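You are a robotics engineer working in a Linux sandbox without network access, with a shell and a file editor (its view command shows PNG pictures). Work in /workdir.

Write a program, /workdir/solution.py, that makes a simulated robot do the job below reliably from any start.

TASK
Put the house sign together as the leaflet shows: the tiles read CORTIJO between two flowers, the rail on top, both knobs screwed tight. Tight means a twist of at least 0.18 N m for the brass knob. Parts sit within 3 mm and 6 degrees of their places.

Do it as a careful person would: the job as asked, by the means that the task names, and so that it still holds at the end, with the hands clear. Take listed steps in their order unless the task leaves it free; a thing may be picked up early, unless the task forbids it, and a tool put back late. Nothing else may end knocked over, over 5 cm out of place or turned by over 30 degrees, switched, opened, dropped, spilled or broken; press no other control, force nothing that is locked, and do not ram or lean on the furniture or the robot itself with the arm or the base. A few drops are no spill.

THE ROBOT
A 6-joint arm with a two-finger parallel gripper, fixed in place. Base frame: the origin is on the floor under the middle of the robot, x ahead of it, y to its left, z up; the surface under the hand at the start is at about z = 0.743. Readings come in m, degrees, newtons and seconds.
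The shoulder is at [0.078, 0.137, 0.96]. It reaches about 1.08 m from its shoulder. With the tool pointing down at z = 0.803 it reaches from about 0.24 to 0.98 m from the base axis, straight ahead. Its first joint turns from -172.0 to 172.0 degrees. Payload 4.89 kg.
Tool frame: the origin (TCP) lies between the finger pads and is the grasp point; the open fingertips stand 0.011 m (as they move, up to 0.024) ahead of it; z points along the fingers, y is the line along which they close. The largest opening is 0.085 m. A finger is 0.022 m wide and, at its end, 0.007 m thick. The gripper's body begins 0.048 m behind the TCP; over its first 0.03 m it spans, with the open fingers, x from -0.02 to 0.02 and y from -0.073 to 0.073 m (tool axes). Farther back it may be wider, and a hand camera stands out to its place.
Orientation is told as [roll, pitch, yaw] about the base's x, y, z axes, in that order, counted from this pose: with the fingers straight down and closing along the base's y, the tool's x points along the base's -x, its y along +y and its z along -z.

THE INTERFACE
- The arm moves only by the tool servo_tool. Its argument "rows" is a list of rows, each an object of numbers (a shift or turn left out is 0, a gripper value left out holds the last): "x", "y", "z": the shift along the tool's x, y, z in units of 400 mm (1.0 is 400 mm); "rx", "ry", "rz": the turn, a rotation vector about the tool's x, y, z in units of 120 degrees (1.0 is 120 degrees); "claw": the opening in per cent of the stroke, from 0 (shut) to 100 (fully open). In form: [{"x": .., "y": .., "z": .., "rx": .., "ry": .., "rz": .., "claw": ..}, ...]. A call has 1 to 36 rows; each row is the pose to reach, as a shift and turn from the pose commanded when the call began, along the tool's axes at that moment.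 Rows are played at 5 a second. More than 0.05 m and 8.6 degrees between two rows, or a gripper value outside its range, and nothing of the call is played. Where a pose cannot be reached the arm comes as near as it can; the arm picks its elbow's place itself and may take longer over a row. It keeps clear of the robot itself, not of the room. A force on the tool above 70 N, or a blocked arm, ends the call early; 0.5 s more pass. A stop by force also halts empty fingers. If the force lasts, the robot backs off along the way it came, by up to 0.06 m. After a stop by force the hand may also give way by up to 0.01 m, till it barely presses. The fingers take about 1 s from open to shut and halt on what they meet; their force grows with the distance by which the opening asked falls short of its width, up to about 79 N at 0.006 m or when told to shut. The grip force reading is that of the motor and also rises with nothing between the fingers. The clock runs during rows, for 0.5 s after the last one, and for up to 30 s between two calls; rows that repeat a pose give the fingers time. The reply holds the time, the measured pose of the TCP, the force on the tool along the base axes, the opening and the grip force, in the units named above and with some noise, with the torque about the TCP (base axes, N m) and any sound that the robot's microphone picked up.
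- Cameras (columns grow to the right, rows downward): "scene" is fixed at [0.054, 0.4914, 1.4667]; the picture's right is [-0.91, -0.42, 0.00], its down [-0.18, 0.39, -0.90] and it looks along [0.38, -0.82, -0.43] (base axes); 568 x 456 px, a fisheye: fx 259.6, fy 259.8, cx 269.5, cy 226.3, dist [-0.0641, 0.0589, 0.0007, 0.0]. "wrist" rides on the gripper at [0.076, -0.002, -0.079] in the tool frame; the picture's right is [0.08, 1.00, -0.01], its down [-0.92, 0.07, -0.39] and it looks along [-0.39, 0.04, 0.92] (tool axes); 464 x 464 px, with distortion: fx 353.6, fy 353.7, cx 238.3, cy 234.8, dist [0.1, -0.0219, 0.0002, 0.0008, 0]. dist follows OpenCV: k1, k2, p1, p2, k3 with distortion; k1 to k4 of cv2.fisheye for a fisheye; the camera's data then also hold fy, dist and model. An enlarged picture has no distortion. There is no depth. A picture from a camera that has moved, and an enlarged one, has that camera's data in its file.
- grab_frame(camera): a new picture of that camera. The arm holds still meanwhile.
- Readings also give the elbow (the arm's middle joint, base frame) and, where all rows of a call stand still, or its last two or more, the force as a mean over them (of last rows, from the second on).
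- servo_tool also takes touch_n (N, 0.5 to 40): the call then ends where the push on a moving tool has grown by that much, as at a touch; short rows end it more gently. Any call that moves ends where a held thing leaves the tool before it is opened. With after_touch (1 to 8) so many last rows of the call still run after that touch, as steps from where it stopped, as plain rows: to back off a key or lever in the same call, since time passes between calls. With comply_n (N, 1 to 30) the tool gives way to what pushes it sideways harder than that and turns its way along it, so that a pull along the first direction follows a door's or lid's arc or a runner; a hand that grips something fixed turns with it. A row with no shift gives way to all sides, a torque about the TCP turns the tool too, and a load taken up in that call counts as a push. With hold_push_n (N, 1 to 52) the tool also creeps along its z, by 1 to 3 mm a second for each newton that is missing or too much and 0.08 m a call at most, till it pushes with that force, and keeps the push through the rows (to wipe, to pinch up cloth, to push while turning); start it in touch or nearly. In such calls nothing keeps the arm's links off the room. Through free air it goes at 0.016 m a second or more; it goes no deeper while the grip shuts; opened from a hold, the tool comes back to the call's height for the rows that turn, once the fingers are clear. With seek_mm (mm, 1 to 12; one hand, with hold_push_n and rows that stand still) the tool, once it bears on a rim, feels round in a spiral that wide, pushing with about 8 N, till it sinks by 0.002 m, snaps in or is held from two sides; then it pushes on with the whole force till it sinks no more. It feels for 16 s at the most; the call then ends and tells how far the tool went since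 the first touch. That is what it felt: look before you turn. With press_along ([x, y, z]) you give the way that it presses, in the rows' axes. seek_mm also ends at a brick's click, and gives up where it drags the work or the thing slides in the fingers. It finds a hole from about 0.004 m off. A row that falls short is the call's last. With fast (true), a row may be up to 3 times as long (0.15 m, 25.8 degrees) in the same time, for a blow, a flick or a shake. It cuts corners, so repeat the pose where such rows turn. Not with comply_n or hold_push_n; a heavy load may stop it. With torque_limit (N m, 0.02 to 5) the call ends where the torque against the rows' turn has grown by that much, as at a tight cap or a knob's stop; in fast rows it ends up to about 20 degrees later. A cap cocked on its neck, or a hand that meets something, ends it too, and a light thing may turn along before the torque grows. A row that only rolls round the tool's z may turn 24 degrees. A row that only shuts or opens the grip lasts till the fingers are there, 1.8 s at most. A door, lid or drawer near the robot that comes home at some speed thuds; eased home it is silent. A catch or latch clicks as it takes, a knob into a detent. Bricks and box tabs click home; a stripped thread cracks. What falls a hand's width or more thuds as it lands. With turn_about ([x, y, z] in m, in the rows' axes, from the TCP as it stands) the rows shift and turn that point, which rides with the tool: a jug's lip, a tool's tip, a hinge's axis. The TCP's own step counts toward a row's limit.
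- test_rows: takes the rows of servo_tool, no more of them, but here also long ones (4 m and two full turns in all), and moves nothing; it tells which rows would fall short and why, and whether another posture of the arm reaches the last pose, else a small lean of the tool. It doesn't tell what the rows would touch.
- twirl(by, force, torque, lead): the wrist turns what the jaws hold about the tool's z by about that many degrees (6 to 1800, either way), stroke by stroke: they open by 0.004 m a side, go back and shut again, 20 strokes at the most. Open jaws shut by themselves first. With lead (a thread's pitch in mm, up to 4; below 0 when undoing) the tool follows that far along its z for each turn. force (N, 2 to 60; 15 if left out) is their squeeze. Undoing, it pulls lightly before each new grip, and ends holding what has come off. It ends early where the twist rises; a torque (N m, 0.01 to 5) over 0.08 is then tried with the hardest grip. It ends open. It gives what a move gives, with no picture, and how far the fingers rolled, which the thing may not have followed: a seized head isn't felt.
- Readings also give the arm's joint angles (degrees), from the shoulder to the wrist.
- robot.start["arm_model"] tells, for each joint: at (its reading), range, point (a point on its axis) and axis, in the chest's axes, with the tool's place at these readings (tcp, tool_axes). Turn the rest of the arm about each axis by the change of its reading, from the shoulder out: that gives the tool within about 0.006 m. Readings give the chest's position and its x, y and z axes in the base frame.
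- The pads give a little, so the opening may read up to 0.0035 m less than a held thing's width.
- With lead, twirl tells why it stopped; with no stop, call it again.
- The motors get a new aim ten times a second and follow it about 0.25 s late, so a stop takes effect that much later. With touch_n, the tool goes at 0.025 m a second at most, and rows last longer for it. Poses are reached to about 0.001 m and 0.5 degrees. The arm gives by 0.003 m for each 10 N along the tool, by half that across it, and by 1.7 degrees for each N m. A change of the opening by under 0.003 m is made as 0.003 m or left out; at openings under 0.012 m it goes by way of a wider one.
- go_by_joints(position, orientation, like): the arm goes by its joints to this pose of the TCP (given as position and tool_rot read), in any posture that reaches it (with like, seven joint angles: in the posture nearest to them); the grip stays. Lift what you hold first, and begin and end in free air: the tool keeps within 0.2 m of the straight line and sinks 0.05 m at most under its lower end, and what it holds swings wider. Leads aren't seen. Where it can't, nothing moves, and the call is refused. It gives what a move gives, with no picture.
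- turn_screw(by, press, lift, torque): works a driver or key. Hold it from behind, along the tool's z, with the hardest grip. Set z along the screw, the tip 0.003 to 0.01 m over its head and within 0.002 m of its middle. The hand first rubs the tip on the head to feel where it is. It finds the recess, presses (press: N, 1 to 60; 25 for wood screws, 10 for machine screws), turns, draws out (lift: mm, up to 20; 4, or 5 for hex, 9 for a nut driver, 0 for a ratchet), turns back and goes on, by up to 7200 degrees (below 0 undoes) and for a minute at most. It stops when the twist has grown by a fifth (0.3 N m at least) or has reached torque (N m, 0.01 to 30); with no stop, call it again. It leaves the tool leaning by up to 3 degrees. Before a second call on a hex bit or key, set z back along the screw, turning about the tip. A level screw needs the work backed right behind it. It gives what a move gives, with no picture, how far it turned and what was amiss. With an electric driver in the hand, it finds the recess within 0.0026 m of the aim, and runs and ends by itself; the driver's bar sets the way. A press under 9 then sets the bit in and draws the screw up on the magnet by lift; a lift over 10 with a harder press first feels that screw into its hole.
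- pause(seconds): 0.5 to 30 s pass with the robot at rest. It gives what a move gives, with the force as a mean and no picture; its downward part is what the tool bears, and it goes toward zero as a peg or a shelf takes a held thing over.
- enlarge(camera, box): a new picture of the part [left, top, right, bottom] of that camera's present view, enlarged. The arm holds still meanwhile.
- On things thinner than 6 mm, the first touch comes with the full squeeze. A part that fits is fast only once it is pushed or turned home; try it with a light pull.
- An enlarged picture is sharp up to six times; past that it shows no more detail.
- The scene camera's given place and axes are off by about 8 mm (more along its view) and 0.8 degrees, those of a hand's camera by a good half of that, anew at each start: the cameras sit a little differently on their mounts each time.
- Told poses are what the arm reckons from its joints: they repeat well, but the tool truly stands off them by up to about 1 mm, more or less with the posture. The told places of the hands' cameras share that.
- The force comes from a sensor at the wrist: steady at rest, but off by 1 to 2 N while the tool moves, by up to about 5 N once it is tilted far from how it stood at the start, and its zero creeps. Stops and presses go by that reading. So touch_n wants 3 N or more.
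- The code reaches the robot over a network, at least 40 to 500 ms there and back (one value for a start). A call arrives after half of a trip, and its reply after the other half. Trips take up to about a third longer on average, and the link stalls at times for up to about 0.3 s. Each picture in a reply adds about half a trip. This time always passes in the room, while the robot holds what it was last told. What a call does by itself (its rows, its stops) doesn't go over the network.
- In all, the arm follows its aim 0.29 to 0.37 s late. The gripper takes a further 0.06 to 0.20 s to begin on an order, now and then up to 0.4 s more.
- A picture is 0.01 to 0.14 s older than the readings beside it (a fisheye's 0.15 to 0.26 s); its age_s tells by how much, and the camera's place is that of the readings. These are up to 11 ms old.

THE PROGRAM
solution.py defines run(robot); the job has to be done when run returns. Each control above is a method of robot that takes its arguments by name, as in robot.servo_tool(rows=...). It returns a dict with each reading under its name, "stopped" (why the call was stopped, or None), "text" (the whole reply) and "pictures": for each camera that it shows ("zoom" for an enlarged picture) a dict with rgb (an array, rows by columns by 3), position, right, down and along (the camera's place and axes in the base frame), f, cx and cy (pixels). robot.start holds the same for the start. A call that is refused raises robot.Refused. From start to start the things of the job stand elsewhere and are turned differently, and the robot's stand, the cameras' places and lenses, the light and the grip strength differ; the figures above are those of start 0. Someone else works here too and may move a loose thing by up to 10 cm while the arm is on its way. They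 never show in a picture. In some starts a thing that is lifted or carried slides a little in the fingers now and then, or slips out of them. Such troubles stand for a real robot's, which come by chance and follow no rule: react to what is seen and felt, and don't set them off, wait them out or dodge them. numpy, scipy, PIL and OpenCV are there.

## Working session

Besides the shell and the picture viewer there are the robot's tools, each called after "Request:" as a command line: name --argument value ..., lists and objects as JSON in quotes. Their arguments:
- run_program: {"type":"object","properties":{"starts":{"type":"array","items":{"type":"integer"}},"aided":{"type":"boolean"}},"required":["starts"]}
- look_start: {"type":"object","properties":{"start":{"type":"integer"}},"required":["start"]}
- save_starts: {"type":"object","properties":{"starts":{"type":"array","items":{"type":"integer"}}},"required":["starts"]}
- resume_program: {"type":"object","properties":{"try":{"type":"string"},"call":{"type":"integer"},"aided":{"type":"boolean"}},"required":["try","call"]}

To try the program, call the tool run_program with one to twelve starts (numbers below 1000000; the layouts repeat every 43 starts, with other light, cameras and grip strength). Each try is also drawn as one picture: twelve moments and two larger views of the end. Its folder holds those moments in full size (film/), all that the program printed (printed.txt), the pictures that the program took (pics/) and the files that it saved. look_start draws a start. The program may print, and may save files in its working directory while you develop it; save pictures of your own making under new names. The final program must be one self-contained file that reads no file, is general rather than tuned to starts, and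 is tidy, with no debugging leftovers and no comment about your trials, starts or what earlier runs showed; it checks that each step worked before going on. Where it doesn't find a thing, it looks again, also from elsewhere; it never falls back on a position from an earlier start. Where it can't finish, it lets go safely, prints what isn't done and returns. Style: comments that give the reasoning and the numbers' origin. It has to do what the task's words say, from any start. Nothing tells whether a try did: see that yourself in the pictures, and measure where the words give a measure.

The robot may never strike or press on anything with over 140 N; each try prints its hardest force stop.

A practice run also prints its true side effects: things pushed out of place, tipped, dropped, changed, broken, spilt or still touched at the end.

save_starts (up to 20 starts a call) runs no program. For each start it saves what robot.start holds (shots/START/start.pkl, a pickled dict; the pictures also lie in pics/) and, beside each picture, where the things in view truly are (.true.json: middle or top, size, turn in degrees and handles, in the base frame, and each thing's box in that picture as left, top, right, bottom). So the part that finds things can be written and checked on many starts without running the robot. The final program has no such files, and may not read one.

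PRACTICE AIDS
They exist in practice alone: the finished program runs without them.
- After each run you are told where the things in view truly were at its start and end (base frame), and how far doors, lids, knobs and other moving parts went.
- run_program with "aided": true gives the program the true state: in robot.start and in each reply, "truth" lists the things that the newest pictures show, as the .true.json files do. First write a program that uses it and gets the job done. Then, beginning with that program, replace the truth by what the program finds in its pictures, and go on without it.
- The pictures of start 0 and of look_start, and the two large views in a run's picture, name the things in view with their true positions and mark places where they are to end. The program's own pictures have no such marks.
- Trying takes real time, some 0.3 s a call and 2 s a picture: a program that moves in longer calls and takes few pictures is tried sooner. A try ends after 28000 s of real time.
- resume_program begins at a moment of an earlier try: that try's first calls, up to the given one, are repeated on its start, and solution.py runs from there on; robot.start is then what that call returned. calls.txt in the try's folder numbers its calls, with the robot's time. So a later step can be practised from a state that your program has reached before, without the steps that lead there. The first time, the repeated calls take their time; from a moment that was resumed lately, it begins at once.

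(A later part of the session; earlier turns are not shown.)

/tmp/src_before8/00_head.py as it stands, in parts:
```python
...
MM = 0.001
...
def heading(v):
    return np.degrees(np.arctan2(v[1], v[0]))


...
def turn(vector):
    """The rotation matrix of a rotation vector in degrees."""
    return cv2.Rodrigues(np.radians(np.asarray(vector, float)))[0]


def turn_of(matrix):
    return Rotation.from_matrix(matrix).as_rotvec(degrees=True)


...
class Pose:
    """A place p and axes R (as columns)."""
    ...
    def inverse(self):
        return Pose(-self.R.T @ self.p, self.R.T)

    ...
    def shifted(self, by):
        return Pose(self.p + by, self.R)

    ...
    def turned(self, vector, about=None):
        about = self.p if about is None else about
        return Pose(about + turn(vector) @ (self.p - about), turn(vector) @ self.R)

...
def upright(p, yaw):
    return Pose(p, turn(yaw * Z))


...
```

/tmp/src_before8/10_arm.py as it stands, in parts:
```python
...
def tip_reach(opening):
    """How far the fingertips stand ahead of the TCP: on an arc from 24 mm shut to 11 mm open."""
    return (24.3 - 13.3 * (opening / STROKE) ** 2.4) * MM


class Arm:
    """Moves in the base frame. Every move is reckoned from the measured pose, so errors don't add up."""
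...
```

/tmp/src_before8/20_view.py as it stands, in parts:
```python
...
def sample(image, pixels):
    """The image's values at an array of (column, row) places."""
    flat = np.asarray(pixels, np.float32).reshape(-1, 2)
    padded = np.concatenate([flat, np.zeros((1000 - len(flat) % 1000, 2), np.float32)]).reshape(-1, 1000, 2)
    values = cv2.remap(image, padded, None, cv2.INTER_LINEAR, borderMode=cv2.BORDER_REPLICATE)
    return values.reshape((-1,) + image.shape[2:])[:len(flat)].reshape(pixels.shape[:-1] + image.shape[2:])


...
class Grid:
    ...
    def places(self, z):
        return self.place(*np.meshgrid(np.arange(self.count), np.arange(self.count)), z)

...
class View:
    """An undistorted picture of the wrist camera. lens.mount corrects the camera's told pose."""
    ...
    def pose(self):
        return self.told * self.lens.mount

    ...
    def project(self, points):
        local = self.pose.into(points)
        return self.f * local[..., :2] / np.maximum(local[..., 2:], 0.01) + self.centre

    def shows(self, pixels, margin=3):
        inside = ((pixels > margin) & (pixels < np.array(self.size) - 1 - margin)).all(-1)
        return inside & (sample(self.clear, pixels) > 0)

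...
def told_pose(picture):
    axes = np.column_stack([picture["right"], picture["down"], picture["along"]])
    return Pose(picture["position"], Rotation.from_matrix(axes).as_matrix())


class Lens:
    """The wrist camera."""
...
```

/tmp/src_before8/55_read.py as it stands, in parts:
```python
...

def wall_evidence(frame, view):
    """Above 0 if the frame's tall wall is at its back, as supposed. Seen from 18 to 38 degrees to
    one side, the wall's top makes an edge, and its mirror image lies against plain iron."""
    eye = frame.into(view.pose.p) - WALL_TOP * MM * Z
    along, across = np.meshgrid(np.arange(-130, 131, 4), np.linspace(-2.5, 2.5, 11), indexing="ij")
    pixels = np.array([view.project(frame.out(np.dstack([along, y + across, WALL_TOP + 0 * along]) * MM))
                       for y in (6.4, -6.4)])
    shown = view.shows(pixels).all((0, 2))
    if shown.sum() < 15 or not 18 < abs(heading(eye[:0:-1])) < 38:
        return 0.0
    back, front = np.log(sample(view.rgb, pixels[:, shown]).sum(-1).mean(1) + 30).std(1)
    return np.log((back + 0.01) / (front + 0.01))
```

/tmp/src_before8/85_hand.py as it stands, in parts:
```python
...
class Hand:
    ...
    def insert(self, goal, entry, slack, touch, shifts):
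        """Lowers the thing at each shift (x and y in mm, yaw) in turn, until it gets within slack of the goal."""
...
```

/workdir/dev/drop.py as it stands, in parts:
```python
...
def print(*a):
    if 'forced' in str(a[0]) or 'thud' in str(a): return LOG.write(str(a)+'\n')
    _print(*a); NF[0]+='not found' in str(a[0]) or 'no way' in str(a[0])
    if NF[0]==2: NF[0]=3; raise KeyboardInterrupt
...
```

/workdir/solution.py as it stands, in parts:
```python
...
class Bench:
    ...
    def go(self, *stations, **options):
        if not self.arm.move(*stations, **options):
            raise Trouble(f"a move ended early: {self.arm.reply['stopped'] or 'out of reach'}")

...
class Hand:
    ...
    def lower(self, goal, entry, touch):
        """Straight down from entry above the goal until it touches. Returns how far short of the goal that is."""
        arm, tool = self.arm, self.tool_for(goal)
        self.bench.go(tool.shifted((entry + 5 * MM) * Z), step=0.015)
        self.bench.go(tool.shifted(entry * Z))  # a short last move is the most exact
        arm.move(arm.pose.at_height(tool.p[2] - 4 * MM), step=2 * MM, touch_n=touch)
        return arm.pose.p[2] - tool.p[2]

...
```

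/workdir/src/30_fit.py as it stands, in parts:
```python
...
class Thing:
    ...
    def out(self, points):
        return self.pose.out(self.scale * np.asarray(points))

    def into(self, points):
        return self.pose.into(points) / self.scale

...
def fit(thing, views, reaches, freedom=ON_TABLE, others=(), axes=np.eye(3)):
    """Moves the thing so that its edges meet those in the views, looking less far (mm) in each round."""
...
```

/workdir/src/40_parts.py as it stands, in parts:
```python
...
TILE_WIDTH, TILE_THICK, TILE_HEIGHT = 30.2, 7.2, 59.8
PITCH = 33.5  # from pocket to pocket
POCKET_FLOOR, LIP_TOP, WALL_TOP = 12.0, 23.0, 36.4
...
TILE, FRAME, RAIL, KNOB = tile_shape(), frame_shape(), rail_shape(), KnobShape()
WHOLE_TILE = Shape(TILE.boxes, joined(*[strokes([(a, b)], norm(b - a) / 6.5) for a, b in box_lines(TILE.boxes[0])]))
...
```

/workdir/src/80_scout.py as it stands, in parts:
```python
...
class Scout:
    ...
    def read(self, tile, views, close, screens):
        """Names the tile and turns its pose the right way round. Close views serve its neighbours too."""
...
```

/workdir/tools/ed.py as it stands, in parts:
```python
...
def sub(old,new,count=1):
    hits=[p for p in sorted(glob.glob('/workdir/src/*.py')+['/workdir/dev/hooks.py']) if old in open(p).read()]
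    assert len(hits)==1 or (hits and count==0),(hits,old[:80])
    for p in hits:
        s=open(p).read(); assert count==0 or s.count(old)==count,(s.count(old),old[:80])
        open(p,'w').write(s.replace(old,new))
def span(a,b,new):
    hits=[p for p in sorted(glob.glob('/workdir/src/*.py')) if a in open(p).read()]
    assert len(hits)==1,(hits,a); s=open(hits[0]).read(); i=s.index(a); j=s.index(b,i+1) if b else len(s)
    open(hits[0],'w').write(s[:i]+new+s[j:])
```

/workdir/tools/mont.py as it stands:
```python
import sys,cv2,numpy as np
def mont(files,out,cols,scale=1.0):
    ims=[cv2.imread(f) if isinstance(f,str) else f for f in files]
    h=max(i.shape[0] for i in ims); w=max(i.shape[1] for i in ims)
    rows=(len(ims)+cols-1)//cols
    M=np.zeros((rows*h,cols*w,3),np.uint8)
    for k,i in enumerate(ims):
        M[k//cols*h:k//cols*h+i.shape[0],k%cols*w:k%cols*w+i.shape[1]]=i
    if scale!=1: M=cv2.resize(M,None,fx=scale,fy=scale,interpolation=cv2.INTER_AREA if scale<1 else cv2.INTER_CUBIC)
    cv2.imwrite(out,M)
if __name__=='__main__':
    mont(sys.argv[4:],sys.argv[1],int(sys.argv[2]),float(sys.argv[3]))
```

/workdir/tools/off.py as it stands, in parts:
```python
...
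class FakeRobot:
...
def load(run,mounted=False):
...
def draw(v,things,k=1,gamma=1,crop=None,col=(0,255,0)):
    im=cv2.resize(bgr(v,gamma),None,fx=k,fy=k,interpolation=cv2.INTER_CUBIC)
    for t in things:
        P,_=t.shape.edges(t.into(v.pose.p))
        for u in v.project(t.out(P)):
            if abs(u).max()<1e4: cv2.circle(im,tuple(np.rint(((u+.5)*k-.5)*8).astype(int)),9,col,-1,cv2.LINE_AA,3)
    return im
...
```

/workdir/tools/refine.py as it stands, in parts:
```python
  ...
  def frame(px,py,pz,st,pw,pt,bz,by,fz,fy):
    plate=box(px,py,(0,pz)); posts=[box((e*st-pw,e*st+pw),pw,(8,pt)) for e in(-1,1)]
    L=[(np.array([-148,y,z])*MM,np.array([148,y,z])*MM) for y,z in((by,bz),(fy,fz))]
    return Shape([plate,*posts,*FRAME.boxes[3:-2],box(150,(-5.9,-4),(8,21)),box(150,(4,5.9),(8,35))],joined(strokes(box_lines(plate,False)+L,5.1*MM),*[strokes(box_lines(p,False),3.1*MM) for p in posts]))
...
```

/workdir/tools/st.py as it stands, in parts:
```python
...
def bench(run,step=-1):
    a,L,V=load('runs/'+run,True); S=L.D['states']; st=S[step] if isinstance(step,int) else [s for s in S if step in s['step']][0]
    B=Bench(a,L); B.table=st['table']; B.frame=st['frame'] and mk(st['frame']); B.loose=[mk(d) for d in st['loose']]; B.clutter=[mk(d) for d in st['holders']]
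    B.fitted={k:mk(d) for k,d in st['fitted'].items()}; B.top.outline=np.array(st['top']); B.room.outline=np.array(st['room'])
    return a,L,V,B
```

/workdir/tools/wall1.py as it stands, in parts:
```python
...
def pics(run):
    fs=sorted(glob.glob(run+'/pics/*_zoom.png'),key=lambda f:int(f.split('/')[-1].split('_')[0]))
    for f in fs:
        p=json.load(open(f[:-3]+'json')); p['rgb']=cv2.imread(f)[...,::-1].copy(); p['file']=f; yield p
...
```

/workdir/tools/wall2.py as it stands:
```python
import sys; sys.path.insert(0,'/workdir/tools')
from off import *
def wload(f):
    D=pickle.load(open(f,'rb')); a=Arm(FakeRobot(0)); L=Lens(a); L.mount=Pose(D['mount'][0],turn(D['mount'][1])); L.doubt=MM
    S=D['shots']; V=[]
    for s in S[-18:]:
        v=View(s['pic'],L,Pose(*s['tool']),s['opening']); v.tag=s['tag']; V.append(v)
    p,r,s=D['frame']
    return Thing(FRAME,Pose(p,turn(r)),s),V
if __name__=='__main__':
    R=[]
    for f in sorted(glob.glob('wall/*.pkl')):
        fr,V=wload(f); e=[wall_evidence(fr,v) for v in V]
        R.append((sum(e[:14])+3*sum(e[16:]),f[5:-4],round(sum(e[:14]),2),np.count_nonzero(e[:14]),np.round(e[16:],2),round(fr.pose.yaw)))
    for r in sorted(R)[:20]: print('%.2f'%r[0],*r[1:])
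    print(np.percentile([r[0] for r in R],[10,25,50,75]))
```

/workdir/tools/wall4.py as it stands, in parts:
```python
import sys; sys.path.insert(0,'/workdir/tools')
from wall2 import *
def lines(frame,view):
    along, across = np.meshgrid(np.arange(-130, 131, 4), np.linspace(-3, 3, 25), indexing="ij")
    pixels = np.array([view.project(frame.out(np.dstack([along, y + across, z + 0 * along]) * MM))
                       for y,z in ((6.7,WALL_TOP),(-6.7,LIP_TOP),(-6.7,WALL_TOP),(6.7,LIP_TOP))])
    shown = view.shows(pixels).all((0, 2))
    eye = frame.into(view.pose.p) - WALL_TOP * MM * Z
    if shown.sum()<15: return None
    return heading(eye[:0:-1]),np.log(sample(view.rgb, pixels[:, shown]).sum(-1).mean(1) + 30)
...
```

```bash
cd /workdir && python - <<'E'
import sys; sys.path.insert(0,'tools')
from ed import *
import inspect
print(open('tools/ed.py').read())
E
python - <<'E'
import cv2,glob,numpy as np,json
fs=sorted(glob.glob('/workdir/runs/053_start454302/pics/*_zoom.png'),key=lambda f:int(f.split('/')[-1].split('_')[0]))
calls=[l.split()[0] for l in open('/workdir/runs/053_start454302/calls.txt') if 'enlarge' in l]
ims=[]
for c,f in zip(calls,fs):
    if 88<=int(c)<=111:
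        im=cv2.resize(cv2.imread(f),(360,360)); j=json.load(open(f[:-3]+'json')); print(c,j['position'],j['along']); cv2.putText(im,c,(5,20),0,0.7,(0,255,255),2); ims.append(im)
cv2.imwrite('/tmp/a.png',np.vstack([np.hstack(ims[:5]),np.hstack(ims[5:10])]))
E
```

```text
import glob
def sub(old,new,count=1):
    hits=[p for p in sorted(glob.glob('/workdir/src/*.py')+['/workdir/dev/hooks.py']) if old in open(p).read()]
    assert len(hits)==1 or (hits and count==0),(hits,old[:80])
    for p in hits:
        s=open(p).read(); assert count==0 or s.count(old)==count,(s.count(old),old[:80])
        open(p,'w').write(s.replace(old,new))
def span(a,b,new):
    hits=[p for p in sorted(glob.glob('/workdir/src/*.py')) if a in open(p).read()]
    assert len(hits)==1,(hits,a); s=open(hits[0]).read(); i=s.index(a); j=s.index(b,i+1) if b else len(s)
    open(hits[0],'w').write(s[:i]+new+s[j:])

88 [0.9192, -0.07, 1.0123] [-0.0753, -0.4137, -0.9073]
89 [0.9192, -0.07, 1.0123] [-0.0753, -0.4138, -0.9073]
96 [1.047, -0.1628, 1.0025] [-0.2546, 0.0587, -0.9653]
98 [0.9187, -0.1895, 0.9843] [-0.4198, 0.0606, -0.9057]
100 [0.9362, 0.1499, 0.9835] [-0.3944, -0.16, -0.9049]
102 [0.9646, -0.1182, 0.9919] [-0.3388, -0.2553, -0.9056]
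104 [0.8568, -0.0714, 0.9797] [0.3616, -0.4405, -0.8216]
106 [0.8333, -0.1987, 0.9783] [0.4513, 0.3599, -0.8166]
108 [0.9652, -0.2237, 0.9799] [-0.366, 0.4464, -0.8167]
111 [0.6964, 0.3252, 0.973] [-0.0777, -0.4186, -0.9048]
```

View /tmp/a.png

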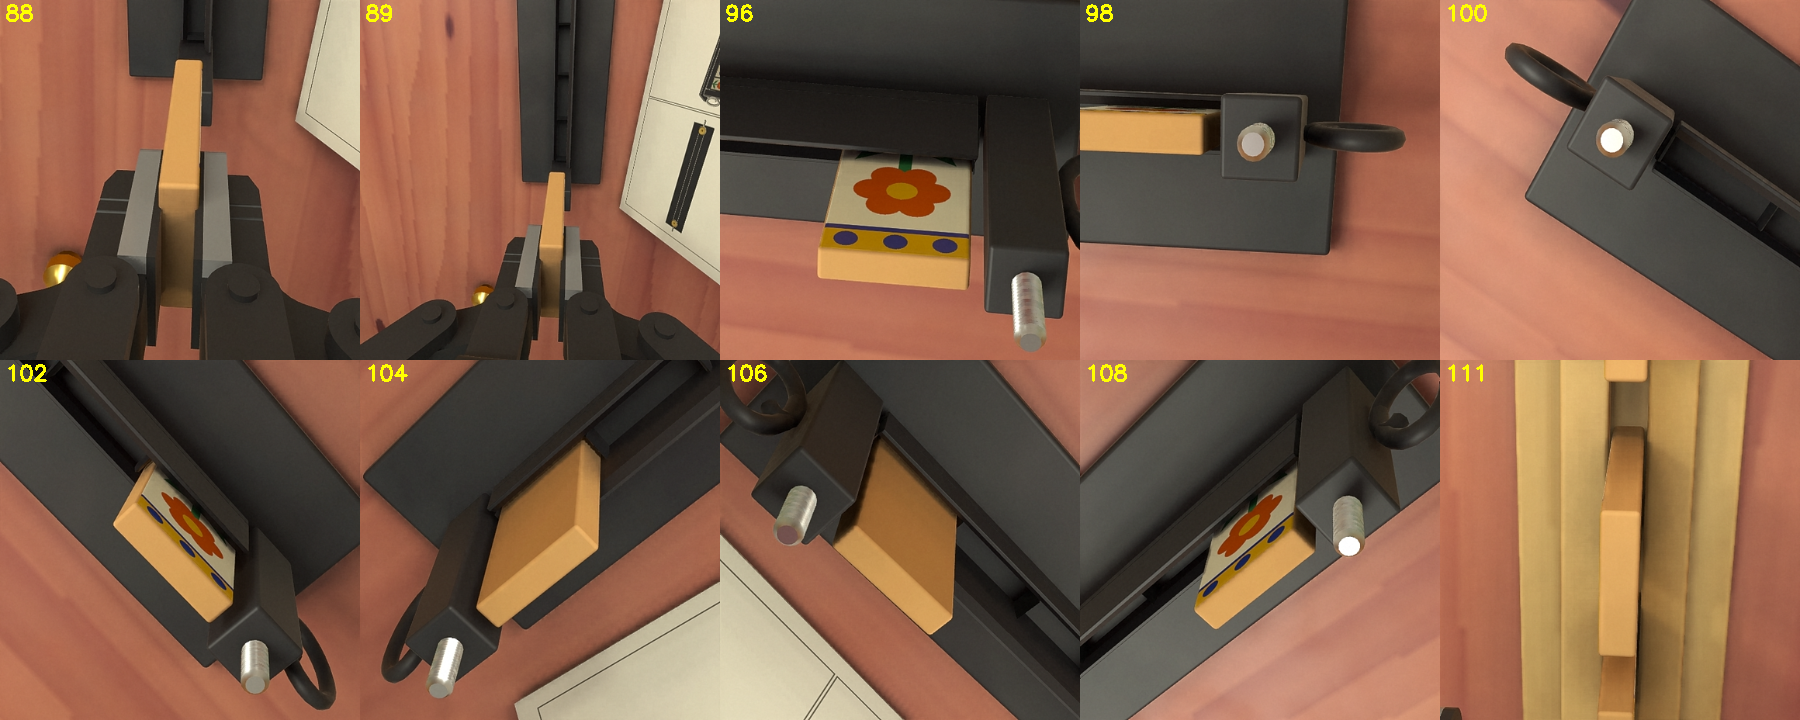

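```bash
cd /workdir && cat src/70_grasp.py
```

```text
# ---------------------------------------------------------------- ways to take hold

class Grasp:
    """The fingers close along the line across on a point of the thing, with their tips depth beyond it. They
    point down, but for a tilt round that line. lean tips the hand sideways; a standing tile follows that as the
    fingers shut, other things are held by their edges. All lengths are given in mm."""

    def __init__(self, thing, point, across, width, gap, depth, lift, tilt=0, lean=0, cost=0.0):
        self.width = width * MM * thing.scale
        self.opening, self.lift = min(STROKE, self.width + 2 * gap * MM), lift * MM
        self.cost = cost + abs(tilt) / 8 + (lean / 3) ** 2
        point, (along, _, up) = thing.out(np.array(point) * MM), pad_axes(across).T
        axes = pad_axes(across) @ pointing(0, tilt)
        square = Pose(point - (tip_reach(self.width) - depth * MM) * axes[:, 2], axes)
        tool = square.turned(lean * along, point)
        tips = tool.out(corners(box(11.5, self.opening / 2 / MM + 8, (0, tip_reach(self.width) / MM))))
        rise = max(0, thing.corners()[:, 2].min() + 2 * MM - tips[:, 2].min()) * up / up[2]  # keeps them off the table
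        shut = square if thing.shape is TILE and thing.stands else tool
        self.tool = thing.pose.inverse() * tool.shifted(rise)  # the tool in the thing's coordinates
        self.hold = shut.shifted(rise).inverse() * thing.pose  # the held thing in the tool's


def tile_grasps(tile):
    """By the faces. Between close neighbours the fingers open less, go in only with their thin ends,
    or keep to one side."""
    return [Grasp(tile, (x, 0, TILE_HEIGHT - depth), side * tile.pose.R[:, 1], TILE_THICK, gap, 0, 70, tilt, lean,
                  abs(x) / 4 + (7 - gap) / 3 + (22 - depth) / 4)
            for side, x, (gap, depth), tilt, lean in product(
                (1, -1), (0, -4, 4, -9, 9, -13, 13, -17, 17), ((7, 22), (3.5, 22), (3.5, 4)), range(-32, 33, 8),
                (0, -4, 4, -8, 8))]


def rail_grasps(rail, offsets=(0, -15, 15), leans=(0,)):
    """Across the middle, where it balances."""
    return [Grasp(rail, (x, 0, 0), side * rail.pose.R[:, 1], RAIL_WIDTH, gap, 6, 30, tilt, lean,
                  (x / 12) ** 2 + (8 - gap) / 2)
            for side, x, gap, tilt, lean in product((1, -1), offsets, (8, 3), range(-42, 43, 6), leans)]


def awkward_rail_grasps(rail):
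    """Off its middle or by its edges it may tip or slip, so these are best used low over the table."""
    return rail_grasps(rail, range(-60, 61, 15), (0, -4, 4, -8, 8, -12, 12))


def sideways_rail_grasps(rail):
    """Lying on its side, by its back and its upper lip."""
    return [Grasp(rail, (x, 0, -1), side * rail.pose.R[:, 2], RAIL_THICK + RAIL_LIP, 4, -3, 30, tilt, 0, (x / 12) ** 2)
            for side, x, tilt in product((1, -1), range(-45, 46, 15), range(-30, 31, 10))]


def frame_grasps(frame):
    """Across both walls of its channel."""
    return [Grasp(frame, (0, 0, 18), side * frame.pose.R[:, 1], 14.5, 9, 8, 30, tilt)
            for side, tilt in product((1, -1), range(-30, 31, 6))]


def knob_grasps(knob, tilts=(0,)):
    """By the band, from any side; at the end of the arm's reach with less of a lift.
    The knob is round, so in the hand it is the same from all sides."""
    grasps = []
    for yaw, (gap, lift, cost), tilt in product(range(0, 360, 15), ((9, 45, 0), (4, 45, 1.25), (9, 20, 2.5)), tilts):
        across = knob.pose.R @ towards(yaw + 90)
        grasps.append(Grasp(knob, (0, 0, 11.5), across, KNOB_WIDTH, gap, 8.5, lift, tilt, cost=cost))
        grasps[-1].hold = grasps[-1].hold * upright((0, 0, 0), yaw)
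    return grasps


def fitting_grasps(thing):
    """The grasps from which the thing can go straight into the sign."""
    if thing.shape is RAIL:
        return rail_grasps(thing) if thing.pose.R[2, 2] > 0.65 else []
    return (tile_grasps if thing.shape is TILE else knob_grasps)(thing) if thing.stands else []


def fallen_grasps(thing):
    """A tile that doesn't stand is taken across any of its widths that lies nearly level, a knob across its band.
    In a tight spot less of the fingers will do: off the tile's middle, or aslant on the nearly round knob."""
    x, y, z = thing.pose.R.T
    if thing.shape is KNOB:
        upper = thing.corners()[thing.corners()[:, 2] > thing.middle[2] - 6 * MM]
        lines = {yaw: turn(yaw * Z) @ y for yaw in range(-60, 91, 30)}
        spans = [(line, np.ptp(upper @ line) / thing.scale / MM, 15.5, abs(yaw) / 2) for yaw, line in lines.items()]
    else:
        spans = [(z, TILE_HEIGHT, TILE_HEIGHT / 2, 0)]
        spans += [(*span, TILE_HEIGHT / 2 + shift, abs(shift) / 3)
                  for span in ((x, TILE_WIDTH), (y, TILE_THICK)) for shift in (0, -12, 12, 22)]
    return [Grasp(thing, (0, 0, height), side * across, width, gap, depth, 45, tilt,
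                  cost=cost + (9 - gap) / 4 + 5.5 - depth)
            for (across, width, height, cost), side, (gap, depth), tilt in product(
                spans, (1, -1), ((9, 5.5), (4, 5.5), (4, 1.5)), range(-60, 61, 15)) if abs(across[2]) < 0.6]


def turning_ways(bench, rail, pose):
    """Held lightly by one end, the rail swivels in the fingers. With its other end on the table it can be raised
    until it is in line with the hand, rolled over, and laid down again. Gives a grasp, the way up and the way down."""
    there = rail.moved(pose)
    for end, side in product((1, -1), (1, -1)):
        grasp = Grasp(there, (end * 150, 0, 0), side * pose.R[:, 1], RAIL_WIDTH, 6, 6, 30)
        pin, foot = there.out(np.array([(end * x, 0, RAIL_THICK / 2) for x in (150, -RAIL_HALF)]) * MM)
        tool, axis = pose * grasp.tool, unit(np.cross(pin - foot, Z))
        up, down = [[tool.turned(yaw * Z, pin).turned(-90 * share * axis, pin).turned(40 * share * axis, foot)
                     for share in np.linspace(0, 1, 25)] for yaw in (0, 180)]
        if all(bench.crowding(station, grasp, rail) < 3 for station in up[::3] + down[::3]):
            yield grasp, up[4:], down[:3:-1]  # from and to 3 cm above the table


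def detours(bench, thing):
    """Moves on the table that make a thing easier to fit, the most helpful first: grasps, and goals for them."""
    places = bench.free_places(thing)
    if thing.shape is RAIL:
        roll, grasps = 90 * round(heading(thing.pose.R[2, :0:-1]) / 90), awkward_rail_grasps
        if abs(roll) == 90:  # it tips onto its back at 24 degrees, but onto its lips only where the hand can't lean
            roll, grasps = roll + 37 * np.sign(roll), sideways_rail_grasps
        goals = [thing.resting(place.R @ turn(yaw * Z) @ turn(roll * X), place.p)
                 for place in places for yaw in (0, 180)]
        yield grasps(thing), [goal for goal in goals if abs(roll) < 180 or any(turning_ways(bench, thing, goal))]
        return
    standing = [place * upright((0, 0, 0), yaw) for place in places for yaw in range(0, 360, 30)]
    if thing.stands:
        yield tile_grasps(thing) if thing.shape is TILE else knob_grasps(thing, range(-24, 25, 8)), standing
        return
    yield fallen_grasps(thing), standing
    # With its top end towards the robot, the hand has the most room to lean over that end.
    yield fallen_grasps(thing), [
        thing.resting(turn((bench.arm.bearing(place.p) + 180) * Z) @ ON_SIDE @ turn(roll * Z), place.p)
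        for place in places for roll in range(0, 360, 90)]
    yield fallen_grasps(thing), [thing.resting(goal.R @ thing.pose.R, goal.p) for goal in standing]  # just as it lies


def plans(bench, thing, grasps, goals):
    """Grasps that work both where the thing is and at one of the goals: cost, grasp, the goal's number."""
    for grasp in sorted(grasps, key=lambda grasp: grasp.cost):
        cost = grasp.cost + bench.crowding(thing.pose * grasp.tool, grasp, thing)
        if cost < np.inf:
            roll = bench.arm.posture(thing.pose * grasp.tool)[2]
            tools = [goal * grasp.hold.inverse() for goal in goals]
            costs = [bench.crowding(tool, grasp, thing) + abs(bench.arm.posture(tool)[2] - roll) / 300
                     + (norm(swing(-Z, tool.R[:, 2])) / 45) ** 4 + 0.5 * number / len(tools)
                     for number, tool in enumerate(tools)]
            if min(costs, default=np.inf) < np.inf:
                yield cost + min(costs), grasp, int(np.argmin(costs))


def best_plan(bench, thing, grasps, goals):
    return min(islice(plans(bench, thing, grasps, goals), 24), key=lambda plan: plan[0], default=None)


def stud_overreach(arm, frame):
    """The fingers must point straight down over both studs, from 3 cm above a knob's first place there."""
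    tools = [Pose(frame.out(np.array([end * STUD, 0, STUD_TOP + 52]) * MM), DOWN) for end in (-1, 1)]
    return max(map(arm.overreach, tools))


def rail_overreach(arm, rail):
    """The hand must get at the rail's middle, leaning only along it."""
    axes = [pointing(rail.pose.yaw + side, tilt) for side in (0, 180) for tilt in (-36, 36)]
    return min(arm.overreach(Pose(rail.pose.p + 0.03 * Z - 0.02 * tool[:, 2], tool)) for tool in axes)


def nearer_places(bench, bar, overreach):
    """A few poses that bring the frame or the rail within reach by the shortest free
    way, and leave room to grip the other parts."""
    low, high = bar.shape.boxes[:, 0].min(0), bar.shape.boxes[:, 1].max(0)
    rim = strokes(box_lines(np.array([low, np.append(high[:2], low[2] + 6 * MM)]), foot=False), 8 * MM)[0]

    def after(move, share=1.0):
        return bar.moved(bar.pose * upright(share * MM * np.append(move[:2], 0), share * move[2]))

    def works(move):
        moved = after(move)
        if overreach(bench.arm, moved) > -6 * MM or bench.room.beyond(moved.out(rim)).max() > 0.015:
            return False
        way = np.concatenate([after(move, share).out(rim) for share in (0.25, 0.5, 0.75)])
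        return (all(other.distance(moved.out(rim)).min() > 0.01 for other in bench.things(but=bar))
                and all(other is bar or moved.distance(other.middle) > 0.038 and other.distance(way).min() > 3 * MM
                        for other in bench.parts()))

    moves = sorted(product(range(-210, 211, 15), range(-120, 121, 8), range(-24, 25, 2)),
                   key=lambda move: norm(np.array(move) * (1, 1, 2)))
    return [after(move).pose for move in islice(filter(works, moves), 8)]
```

```bash
cd /workdir && python - <<'E'
import sys; sys.path.insert(0,'tools')
from ed import *
span('def wall_evidence(frame, view):',None,'''def wall_evidence(frame, view):
    """Above 0 if the frame's tall wall is at its back, as supposed. The walls' tops face the light and show as
    thin bright lines. Seen from 10 to 38 degrees to one side, these lie elsewhere if the walls change places."""
    eye = frame.into(view.pose.p) - WALL_TOP * MM * Z
    along, across = np.meshgrid(np.arange(-130, 131, 4), np.linspace(-3, 3, 24), indexing="ij")
    pixels = np.array([view.project(frame.out(np.dstack([along, y + across, z + 0 * along]) * MM))
                       for y, z in ((6.7, WALL_TOP), (-6.7, LIP_TOP), (-6.7, WALL_TOP), (6.7, LIP_TOP))])
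    shown = view.shows(pixels).all((0, 2))
    if shown.sum() < 15 or not 10 < abs(heading(eye[:0:-1])) < 38:
        return 0.0
    before, line, beyond = np.hsplit(np.log(sample(view.rgb, pixels[:, shown]).sum(-1).mean(1) + 30), 3)
    return (line.max(1) - np.maximum(before.min(1), beyond.min(1))) @ (1, 1, -1, -1)

''')
E
python tools/wall2.py | head -9; python tools/wall2.py | grep 454302; tail -c 200 src/55_read.py | cat -A | tail -3; head -3 src/60_bench.py | cat -A | cut -c1-60;  tail -2 src/40_parts.py | cat -A | cut -c1-60; head -2 src/50_find.py | cat -A | cut -c1-60
sed -n 78,135p runs/053_start250522/calls.txt | paste - - - -
```

```text
-0.42 019_start17 0.0 3 [ 0.03 -0.16] 68
0.19 019_start14 0.02 3 [-0.04  0.09] -80
0.76 019_start3 -0.0 3 [ 0.3  -0.04] -98
3.11 021_start31 1.82 5 [0.13 0.3 ] 166
3.63 050_start728785 0.75 5 [0.09 0.87] -174
3.76 053_start466194 0.76 3 [0.8 0.2] 166
3.79 022_start31 1.79 5 [0.36 0.31] 166
3.97 027_start4323 0.99 4 [0.08 0.92] -165
4.04 019_start19 1.37 4 [0.3  0.59] -81
    before, line, beyond = np.hsplit(np.log(sample(view.rgb, pixels[:, shown]).sum(-1).mean(1) + 30), 3)$
    return (line.max(1) - np.maximum(before.min(1), beyond.min(1))) @ (1, 1, -1, -1)$
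$
$
# ----------------------------------------------------------
$
BUMP = Shape([box(8, 3, (-10, 0))], ((), ()))  # something u
ON_SIDE = turn(90 * Y)  # the axes of a part that lies with 
# ----------------------------------------------------------
$
78 174.7 s enlarge	79 182.2 s servo_tool	80 182.3 s enlarge	81 187.3 s servo_tool
82 187.4 s enlarge	83 195.4 s servo_tool	84 195.5 s enlarge	85 204.7 s servo_tool
86 206.7 s servo_tool	87 206.8 s enlarge	88 208.5 s servo_tool	89 212.2 s servo_tool
90 214.0 s servo_tool	91 215.6 s servo_tool	92 217.1 s servo_tool	93 221.9 s servo_tool
94 222.0 s enlarge	95 222.2 s enlarge	96 224.0 s servo_tool	97 225.0 s servo_tool
98 229.6 s servo_tool	99 231.0 s servo_tool	100 233.4 s servo_tool	101 241.4 s servo_tool
102 245.1 s servo_tool	103 245.2 s enlarge	104 254.1 s servo_tool	105 255.1 s servo_tool
106 255.2 s enlarge	107 256.9 s servo_tool	108 260.6 s servo_tool	109 262.4 s servo_tool
110 263.9 s servo_tool	111 265.5 s servo_tool	112 271.7 s servo_tool	113 271.8 s enlarge
114 271.9 s enlarge	115 274.0 s servo_tool	116 275.1 s servo_tool	117 276.2 s pause
118 282.2 s servo_tool	119 289.7 s servo_tool	120 291.1 s servo_tool	121 293.4 s servo_tool
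122 295.8 s servo_tool	123 295.9 s enlarge	124 298.8 s servo_tool	125 298.9 s enlarge
126 301.4 s servo_tool	127 301.5 s enlarge	128 305.6 s servo_tool	129 305.7 s enlarge
130 309.7 s servo_tool	131 309.8 s enlarge	132 313.9 s servo_tool	133 314.0 s enlarge
134 320.4 s servo_tool	135 320.5 s enlarge		
```

```bash
cd /workdir && cat > tools/calls.py <<'E'
"""calls.py run call... : montage of the pictures taken at these calls"""
import cv2,glob,numpy as np,json,sys
sys.path.insert(0,'/workdir/tools')
from mont import mont
run='/workdir/runs/'+sys.argv[1]
fs=sorted(glob.glob(run+'/pics/*_zoom.png'),key=lambda f:int(f.split('/')[-1].split('_')[0]))
calls=[l.split()[0] for l in open(run+'/calls.txt') if 'enlarge' in l]
ims=[]
for c,f in zip(calls,fs):
    if c in sys.argv[2:]:
        im=cv2.imread(f); j=json.load(open(f[:-3]+'json')); print(c,f[-12:],j['position'],j['along']); cv2.putText(im,c,(5,20),0,0.7,(0,255,255),2); ims.append(im)
mont(ims,'/tmp/a.png',min(4,len(ims)))
E
python tools/calls.py 053_start250522 87 94 95 103 106 113 114 123
```

```text
87 111_zoom.png [0.7364, 0.0306, 0.9713] [-0.0798, 0.3414, -0.9365]
94 119_zoom.png [0.944, 0.2542, 1.0068] [-0.3391, 0.0828, -0.9371]
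95 120_zoom.png [0.944, 0.2542, 1.0068] [-0.3391, 0.0828, -0.9371]
103 129_zoom.png [0.9051, 0.4351, 0.9725] [-0.0455, -0.3568, -0.9331]
106 133_zoom.png [0.6365, 0.4821, 0.9714] [-0.0134, 0.3518, -0.936]
113 141_zoom.png [0.772, 0.3186, 1.0061] [0.3478, -0.0719, -0.9348]
114 142_zoom.png [0.7719, 0.3185, 1.0061] [0.3478, -0.0719, -0.9348]
123 152_zoom.png [0.6143, 0.389, 1.0042] [-0.0538, -0.1825, -0.9818]
```

View /tmp/a.png

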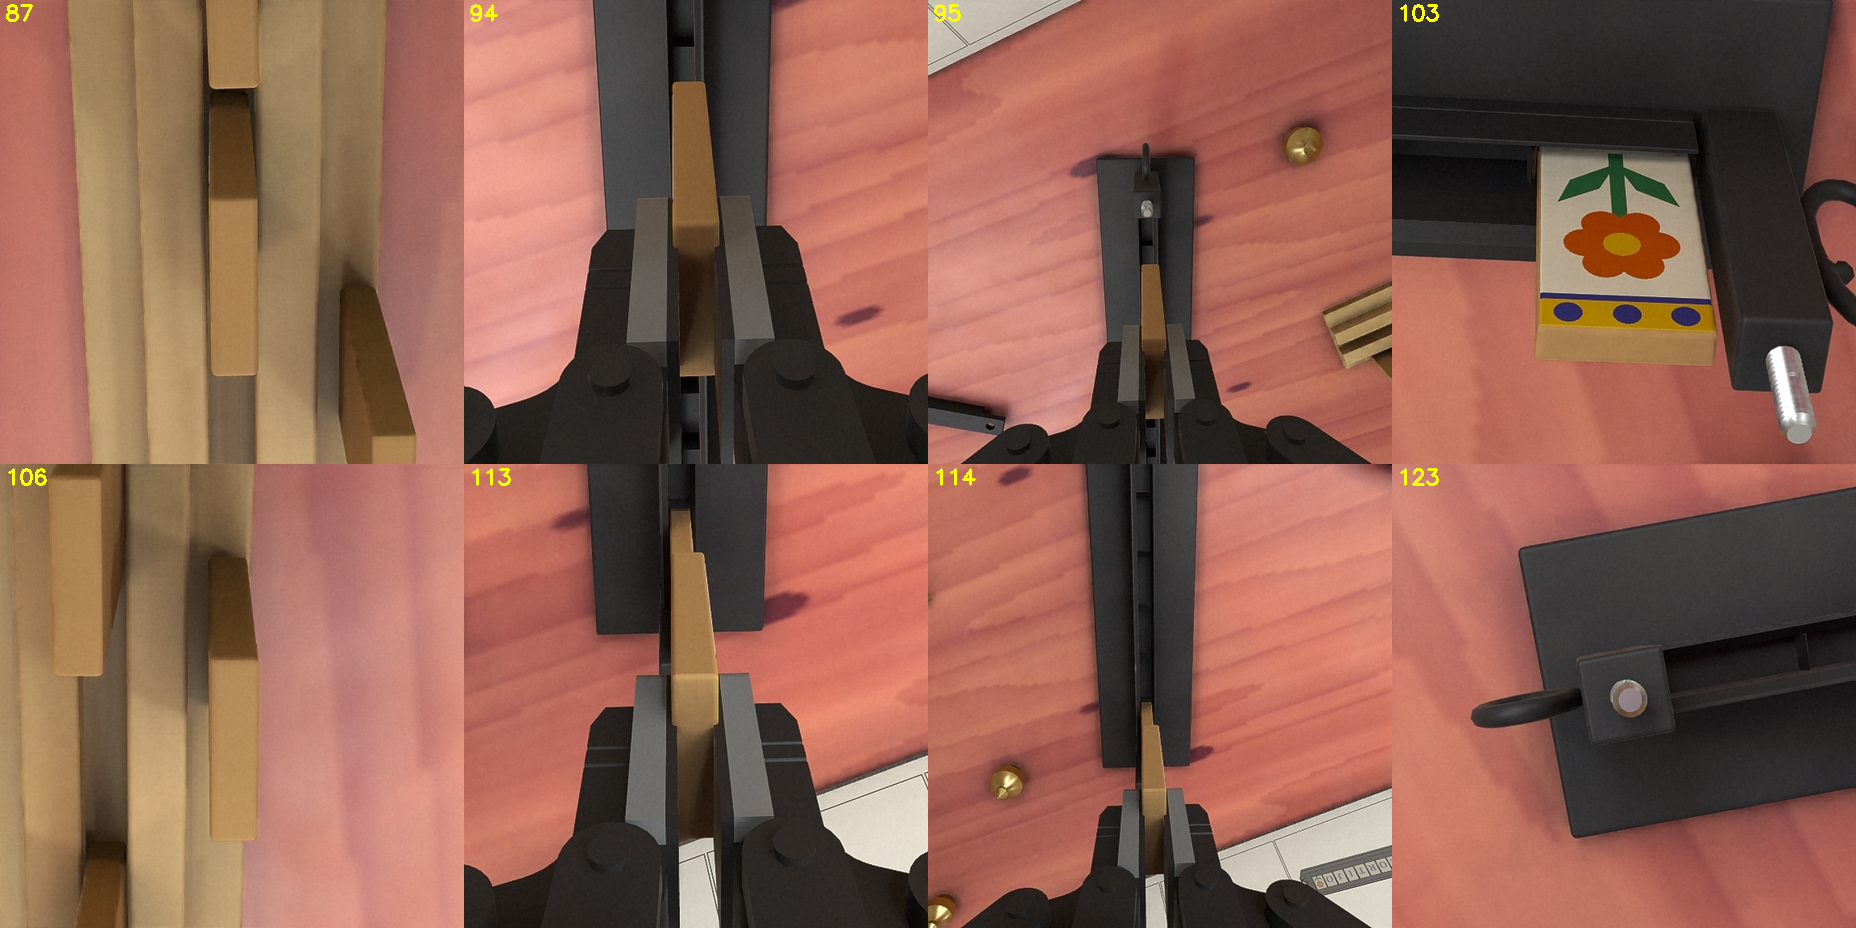

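```bash
cd /workdir && cat > /tmp/h.py <<'E'
import sys; sys.path.insert(0,'/workdir/tools')
from wall1 import *
n=250522
D=pickle.load(open(f'wall/053_start{n}.pkl','rb')); a=Arm(FakeRobot(n)); L=Lens(a); L.mount=Pose(D['mount'][0],turn(D['mount'][1])); L.doubt=MM
p,r,s=D['frame']; fr=Thing(FRAME,Pose(p,turn(r)),s)
P={q['file'][-12:-9]:q for q in islice(pics(f'runs/053_start{n}'),70)}
ims=[]
for k,num in (('119',0),('141',1)):
    tool=told_pose(P[k])*L.bracket.inverse(); v=View(P[k],L,tool,5.5*MM)
    seat=fr.pose*upright(np.array([(num-4)*PITCH,0,POCKET_FLOOR])*MM*s,0)
    print(k,'tool in seat',seat.into(tool.p)/MM,seat.R.T@tool.R[:,2], 'tip',seat.into(tool.out(tip_reach(6.7*MM)*Z))/MM)
    tipz=seat.into(tool.out(tip_reach(6.7*MM)*Z))[2]
    nom=seat.shifted((tipz-(TILE_HEIGHT-22)*s*MM)*Z)
    still=fit(Thing(WHOLE_TILE,nom,s),[v],(1.5,1),(0,1,0,0,0,0,0),axes=seat.R)
    res=[]
    for dx,dz,t in product((-3,0,3),(-8,-4,0),(-8,-4,0,4,8)):
        g=Thing(WHOLE_TILE,still.pose.turned(t*seat.R[:,1],tool.p+0.012*tool.R[:,2]).shifted(seat.R@np.array([dx,0,dz])*MM),s)
        fit(g,[v],(2,1),(3,0,3,0,5,0,0),axes=seat.R); res.append(g)
    res.sort(key=lambda g:-g.match)
    print(' still %.2f'%still.match)
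    for g in res[:5]: print('  %.2f'%g.match,nom.into(g.pose.p)/MM,turn_of(nom.R.T@g.pose.R))
    ims+=[draw(v,[still],2)[100:850,250:650],draw(v,[res[0]],2)[100:850,250:650]]
mont(ims,'/tmp/a.png',4)
E
python /tmp/h.py
```

```text
119 tool in seat [  0.15   0.38 173.59] [-0. -0. -1.] tip [  0.06   0.3  149.32]
 still 0.62
  0.93 [ 0.13  0.26 -3.28] [ 0.   -0.21  0.  ]
  0.93 [ 0.24  0.26 -3.52] [ 0.   -0.15  0.  ]
  0.92 [-7.21  0.26 -7.65] [-0.    9.15  0.  ]
  0.91 [-1.71  0.26  1.42] [-0.   -1.21  0.  ]
  0.91 [-0.3   0.26 -2.22] [ 0.   -0.65  0.  ]
141 tool in seat [ -4.84  -0.63 173.29] [-0.   -0.01 -1.  ] tip [ -4.87  -0.82 149.02]
 still 0.75
  0.93 [-3.33 -0.73 -1.51] [ 0.    4.27 -0.  ]
  0.93 [-3.32 -0.73 -1.55] [0.   4.23 0.  ]
  0.93 [-3.5  -0.73 -1.78] [0.   4.24 0.  ]
  0.92 [-2.66 -0.73  0.23] [-0.    4.72 -0.  ]
  0.92 [-2.66 -0.73  0.16] [0.   4.63 0.  ]
```

View /tmp/a.png

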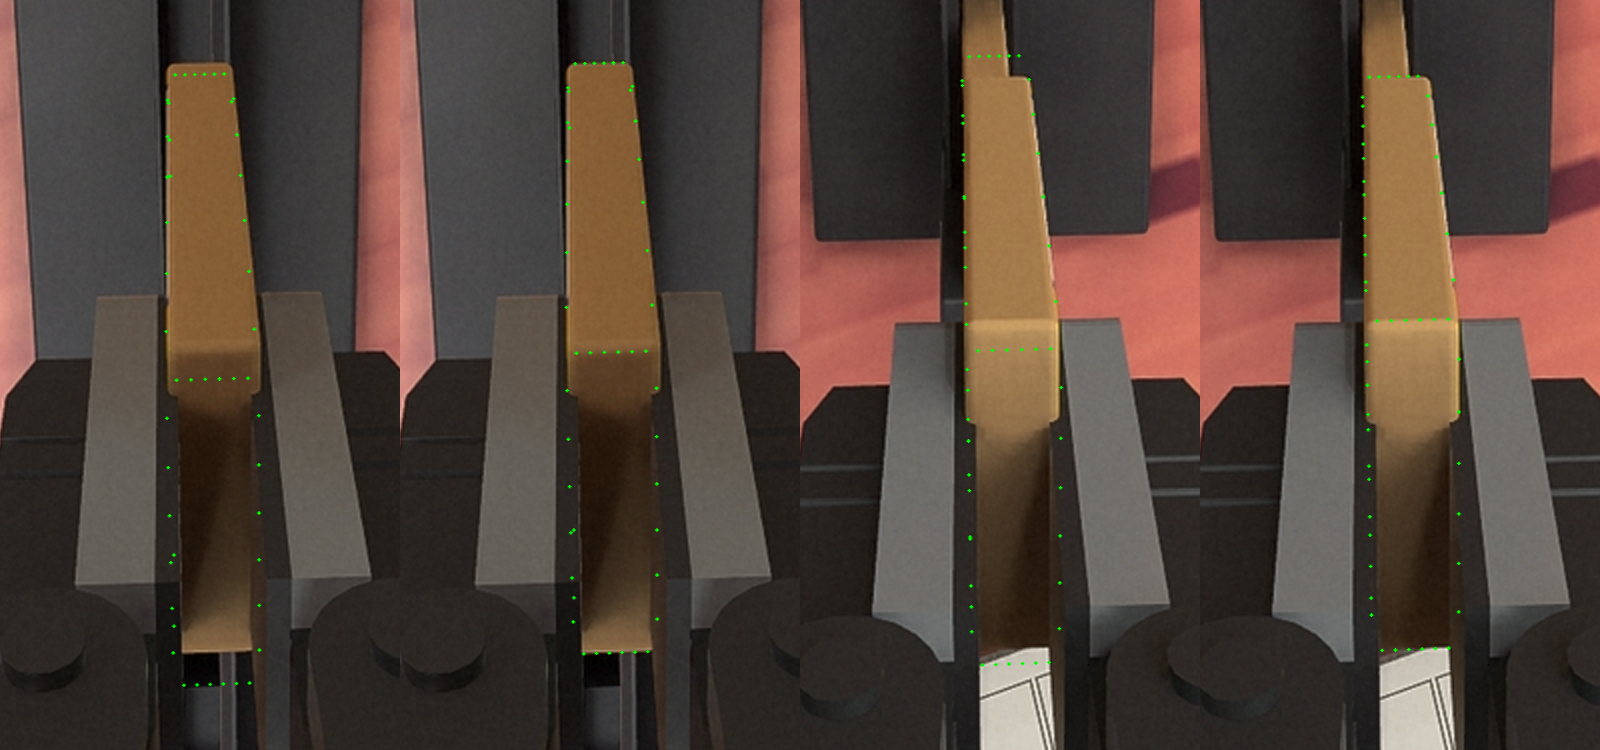

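```bash
cd /workdir && python - <<'E'
import sys; sys.path.insert(0,'tools')
from ed import *
sub('''        self.bench.go(tool.shifted((entry + 5 * MM) * Z), step=0.015)
''','''        # Even the way to the entry is felt: a part that has tilted in the fingers may land on its neighbour.
        self.bench.go(tool.shifted((entry + 5 * MM) * Z), step=5 * MM, touch_n=8)
''')
s=open('src/55_read.py').read().rstrip('\n')+'\n\n'; open('src/55_read.py','w').write(s)
s=open('src/50_find.py').read(); open('src/50_find.py','w').write('\n\n'+s)
E
./build.sh; python - <<'E'
import re
s=open('/workdir/solution.py').read()
for m in re.finditer(r'(\n*)# -{20}.*',s): print(len(m.group(1)),m.group(0).strip()[-30:])
E
python - <<'E'
import glob,json,numpy as np,cv2,sys
sys.path.insert(0,'/workdir/tools')
from mont import mont
ims=[]
for n in (466194,664727,41,42):
    run=f'/workdir/runs/053_start{n}'
    C=[l.split() for l in open(run+'/calls.txt')]
    fs=sorted(glob.glob(run+'/pics/*_zoom.png'),key=lambda f:int(f.split('/')[-1].split('_')[0]))
    E=[i for i,c in enumerate(C) if c[-1]=='enlarge']
    # a failed pick: enlarge, go, move, grip, grip, move, travel, enlarge, travel, enlarge
    for k in range(len(E)-3):
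        if E[k+1]-E[k]==7 and E[k+2]-E[k+1]==2 and E[k]-E[k-1]>1 and E[k]>200:
            print(n,C[E[k]]); 
            for j in (k,k+3,k+4,k+5,k+7):
                im=cv2.resize(cv2.imread(fs[j]),(300,300)); cv2.putText(im,'%d %s'%(n,C[E[j]][0]),(5,20),0,0.6,(0,255,255),2); ims.append(im)
            break
mont(ims,'/tmp/a.png',5)
E
```

```text
2154 solution.py
3 --------------------- geometry
3 ---------------------- the arm
3 --------------------- pictures
3 ------ fitting shapes to edges
3 ---------- checking the camera
3 -------------------- the parts
3 ------------ finding the parts
3 ------------ reading the tiles
3  getting about above the table
2 ------------ ways to take hold
2 ---------------------- looking
2 ---------- picking and placing
2 ---------------------- the job
466194 ['327', '818.8', 's', 'enlarge']
664727 ['294', '681.6', 's', 'enlarge']
41 ['318', '701.5', 's', 'enlarge']
42 ['301', '734.0', 's', 'enlarge']
```

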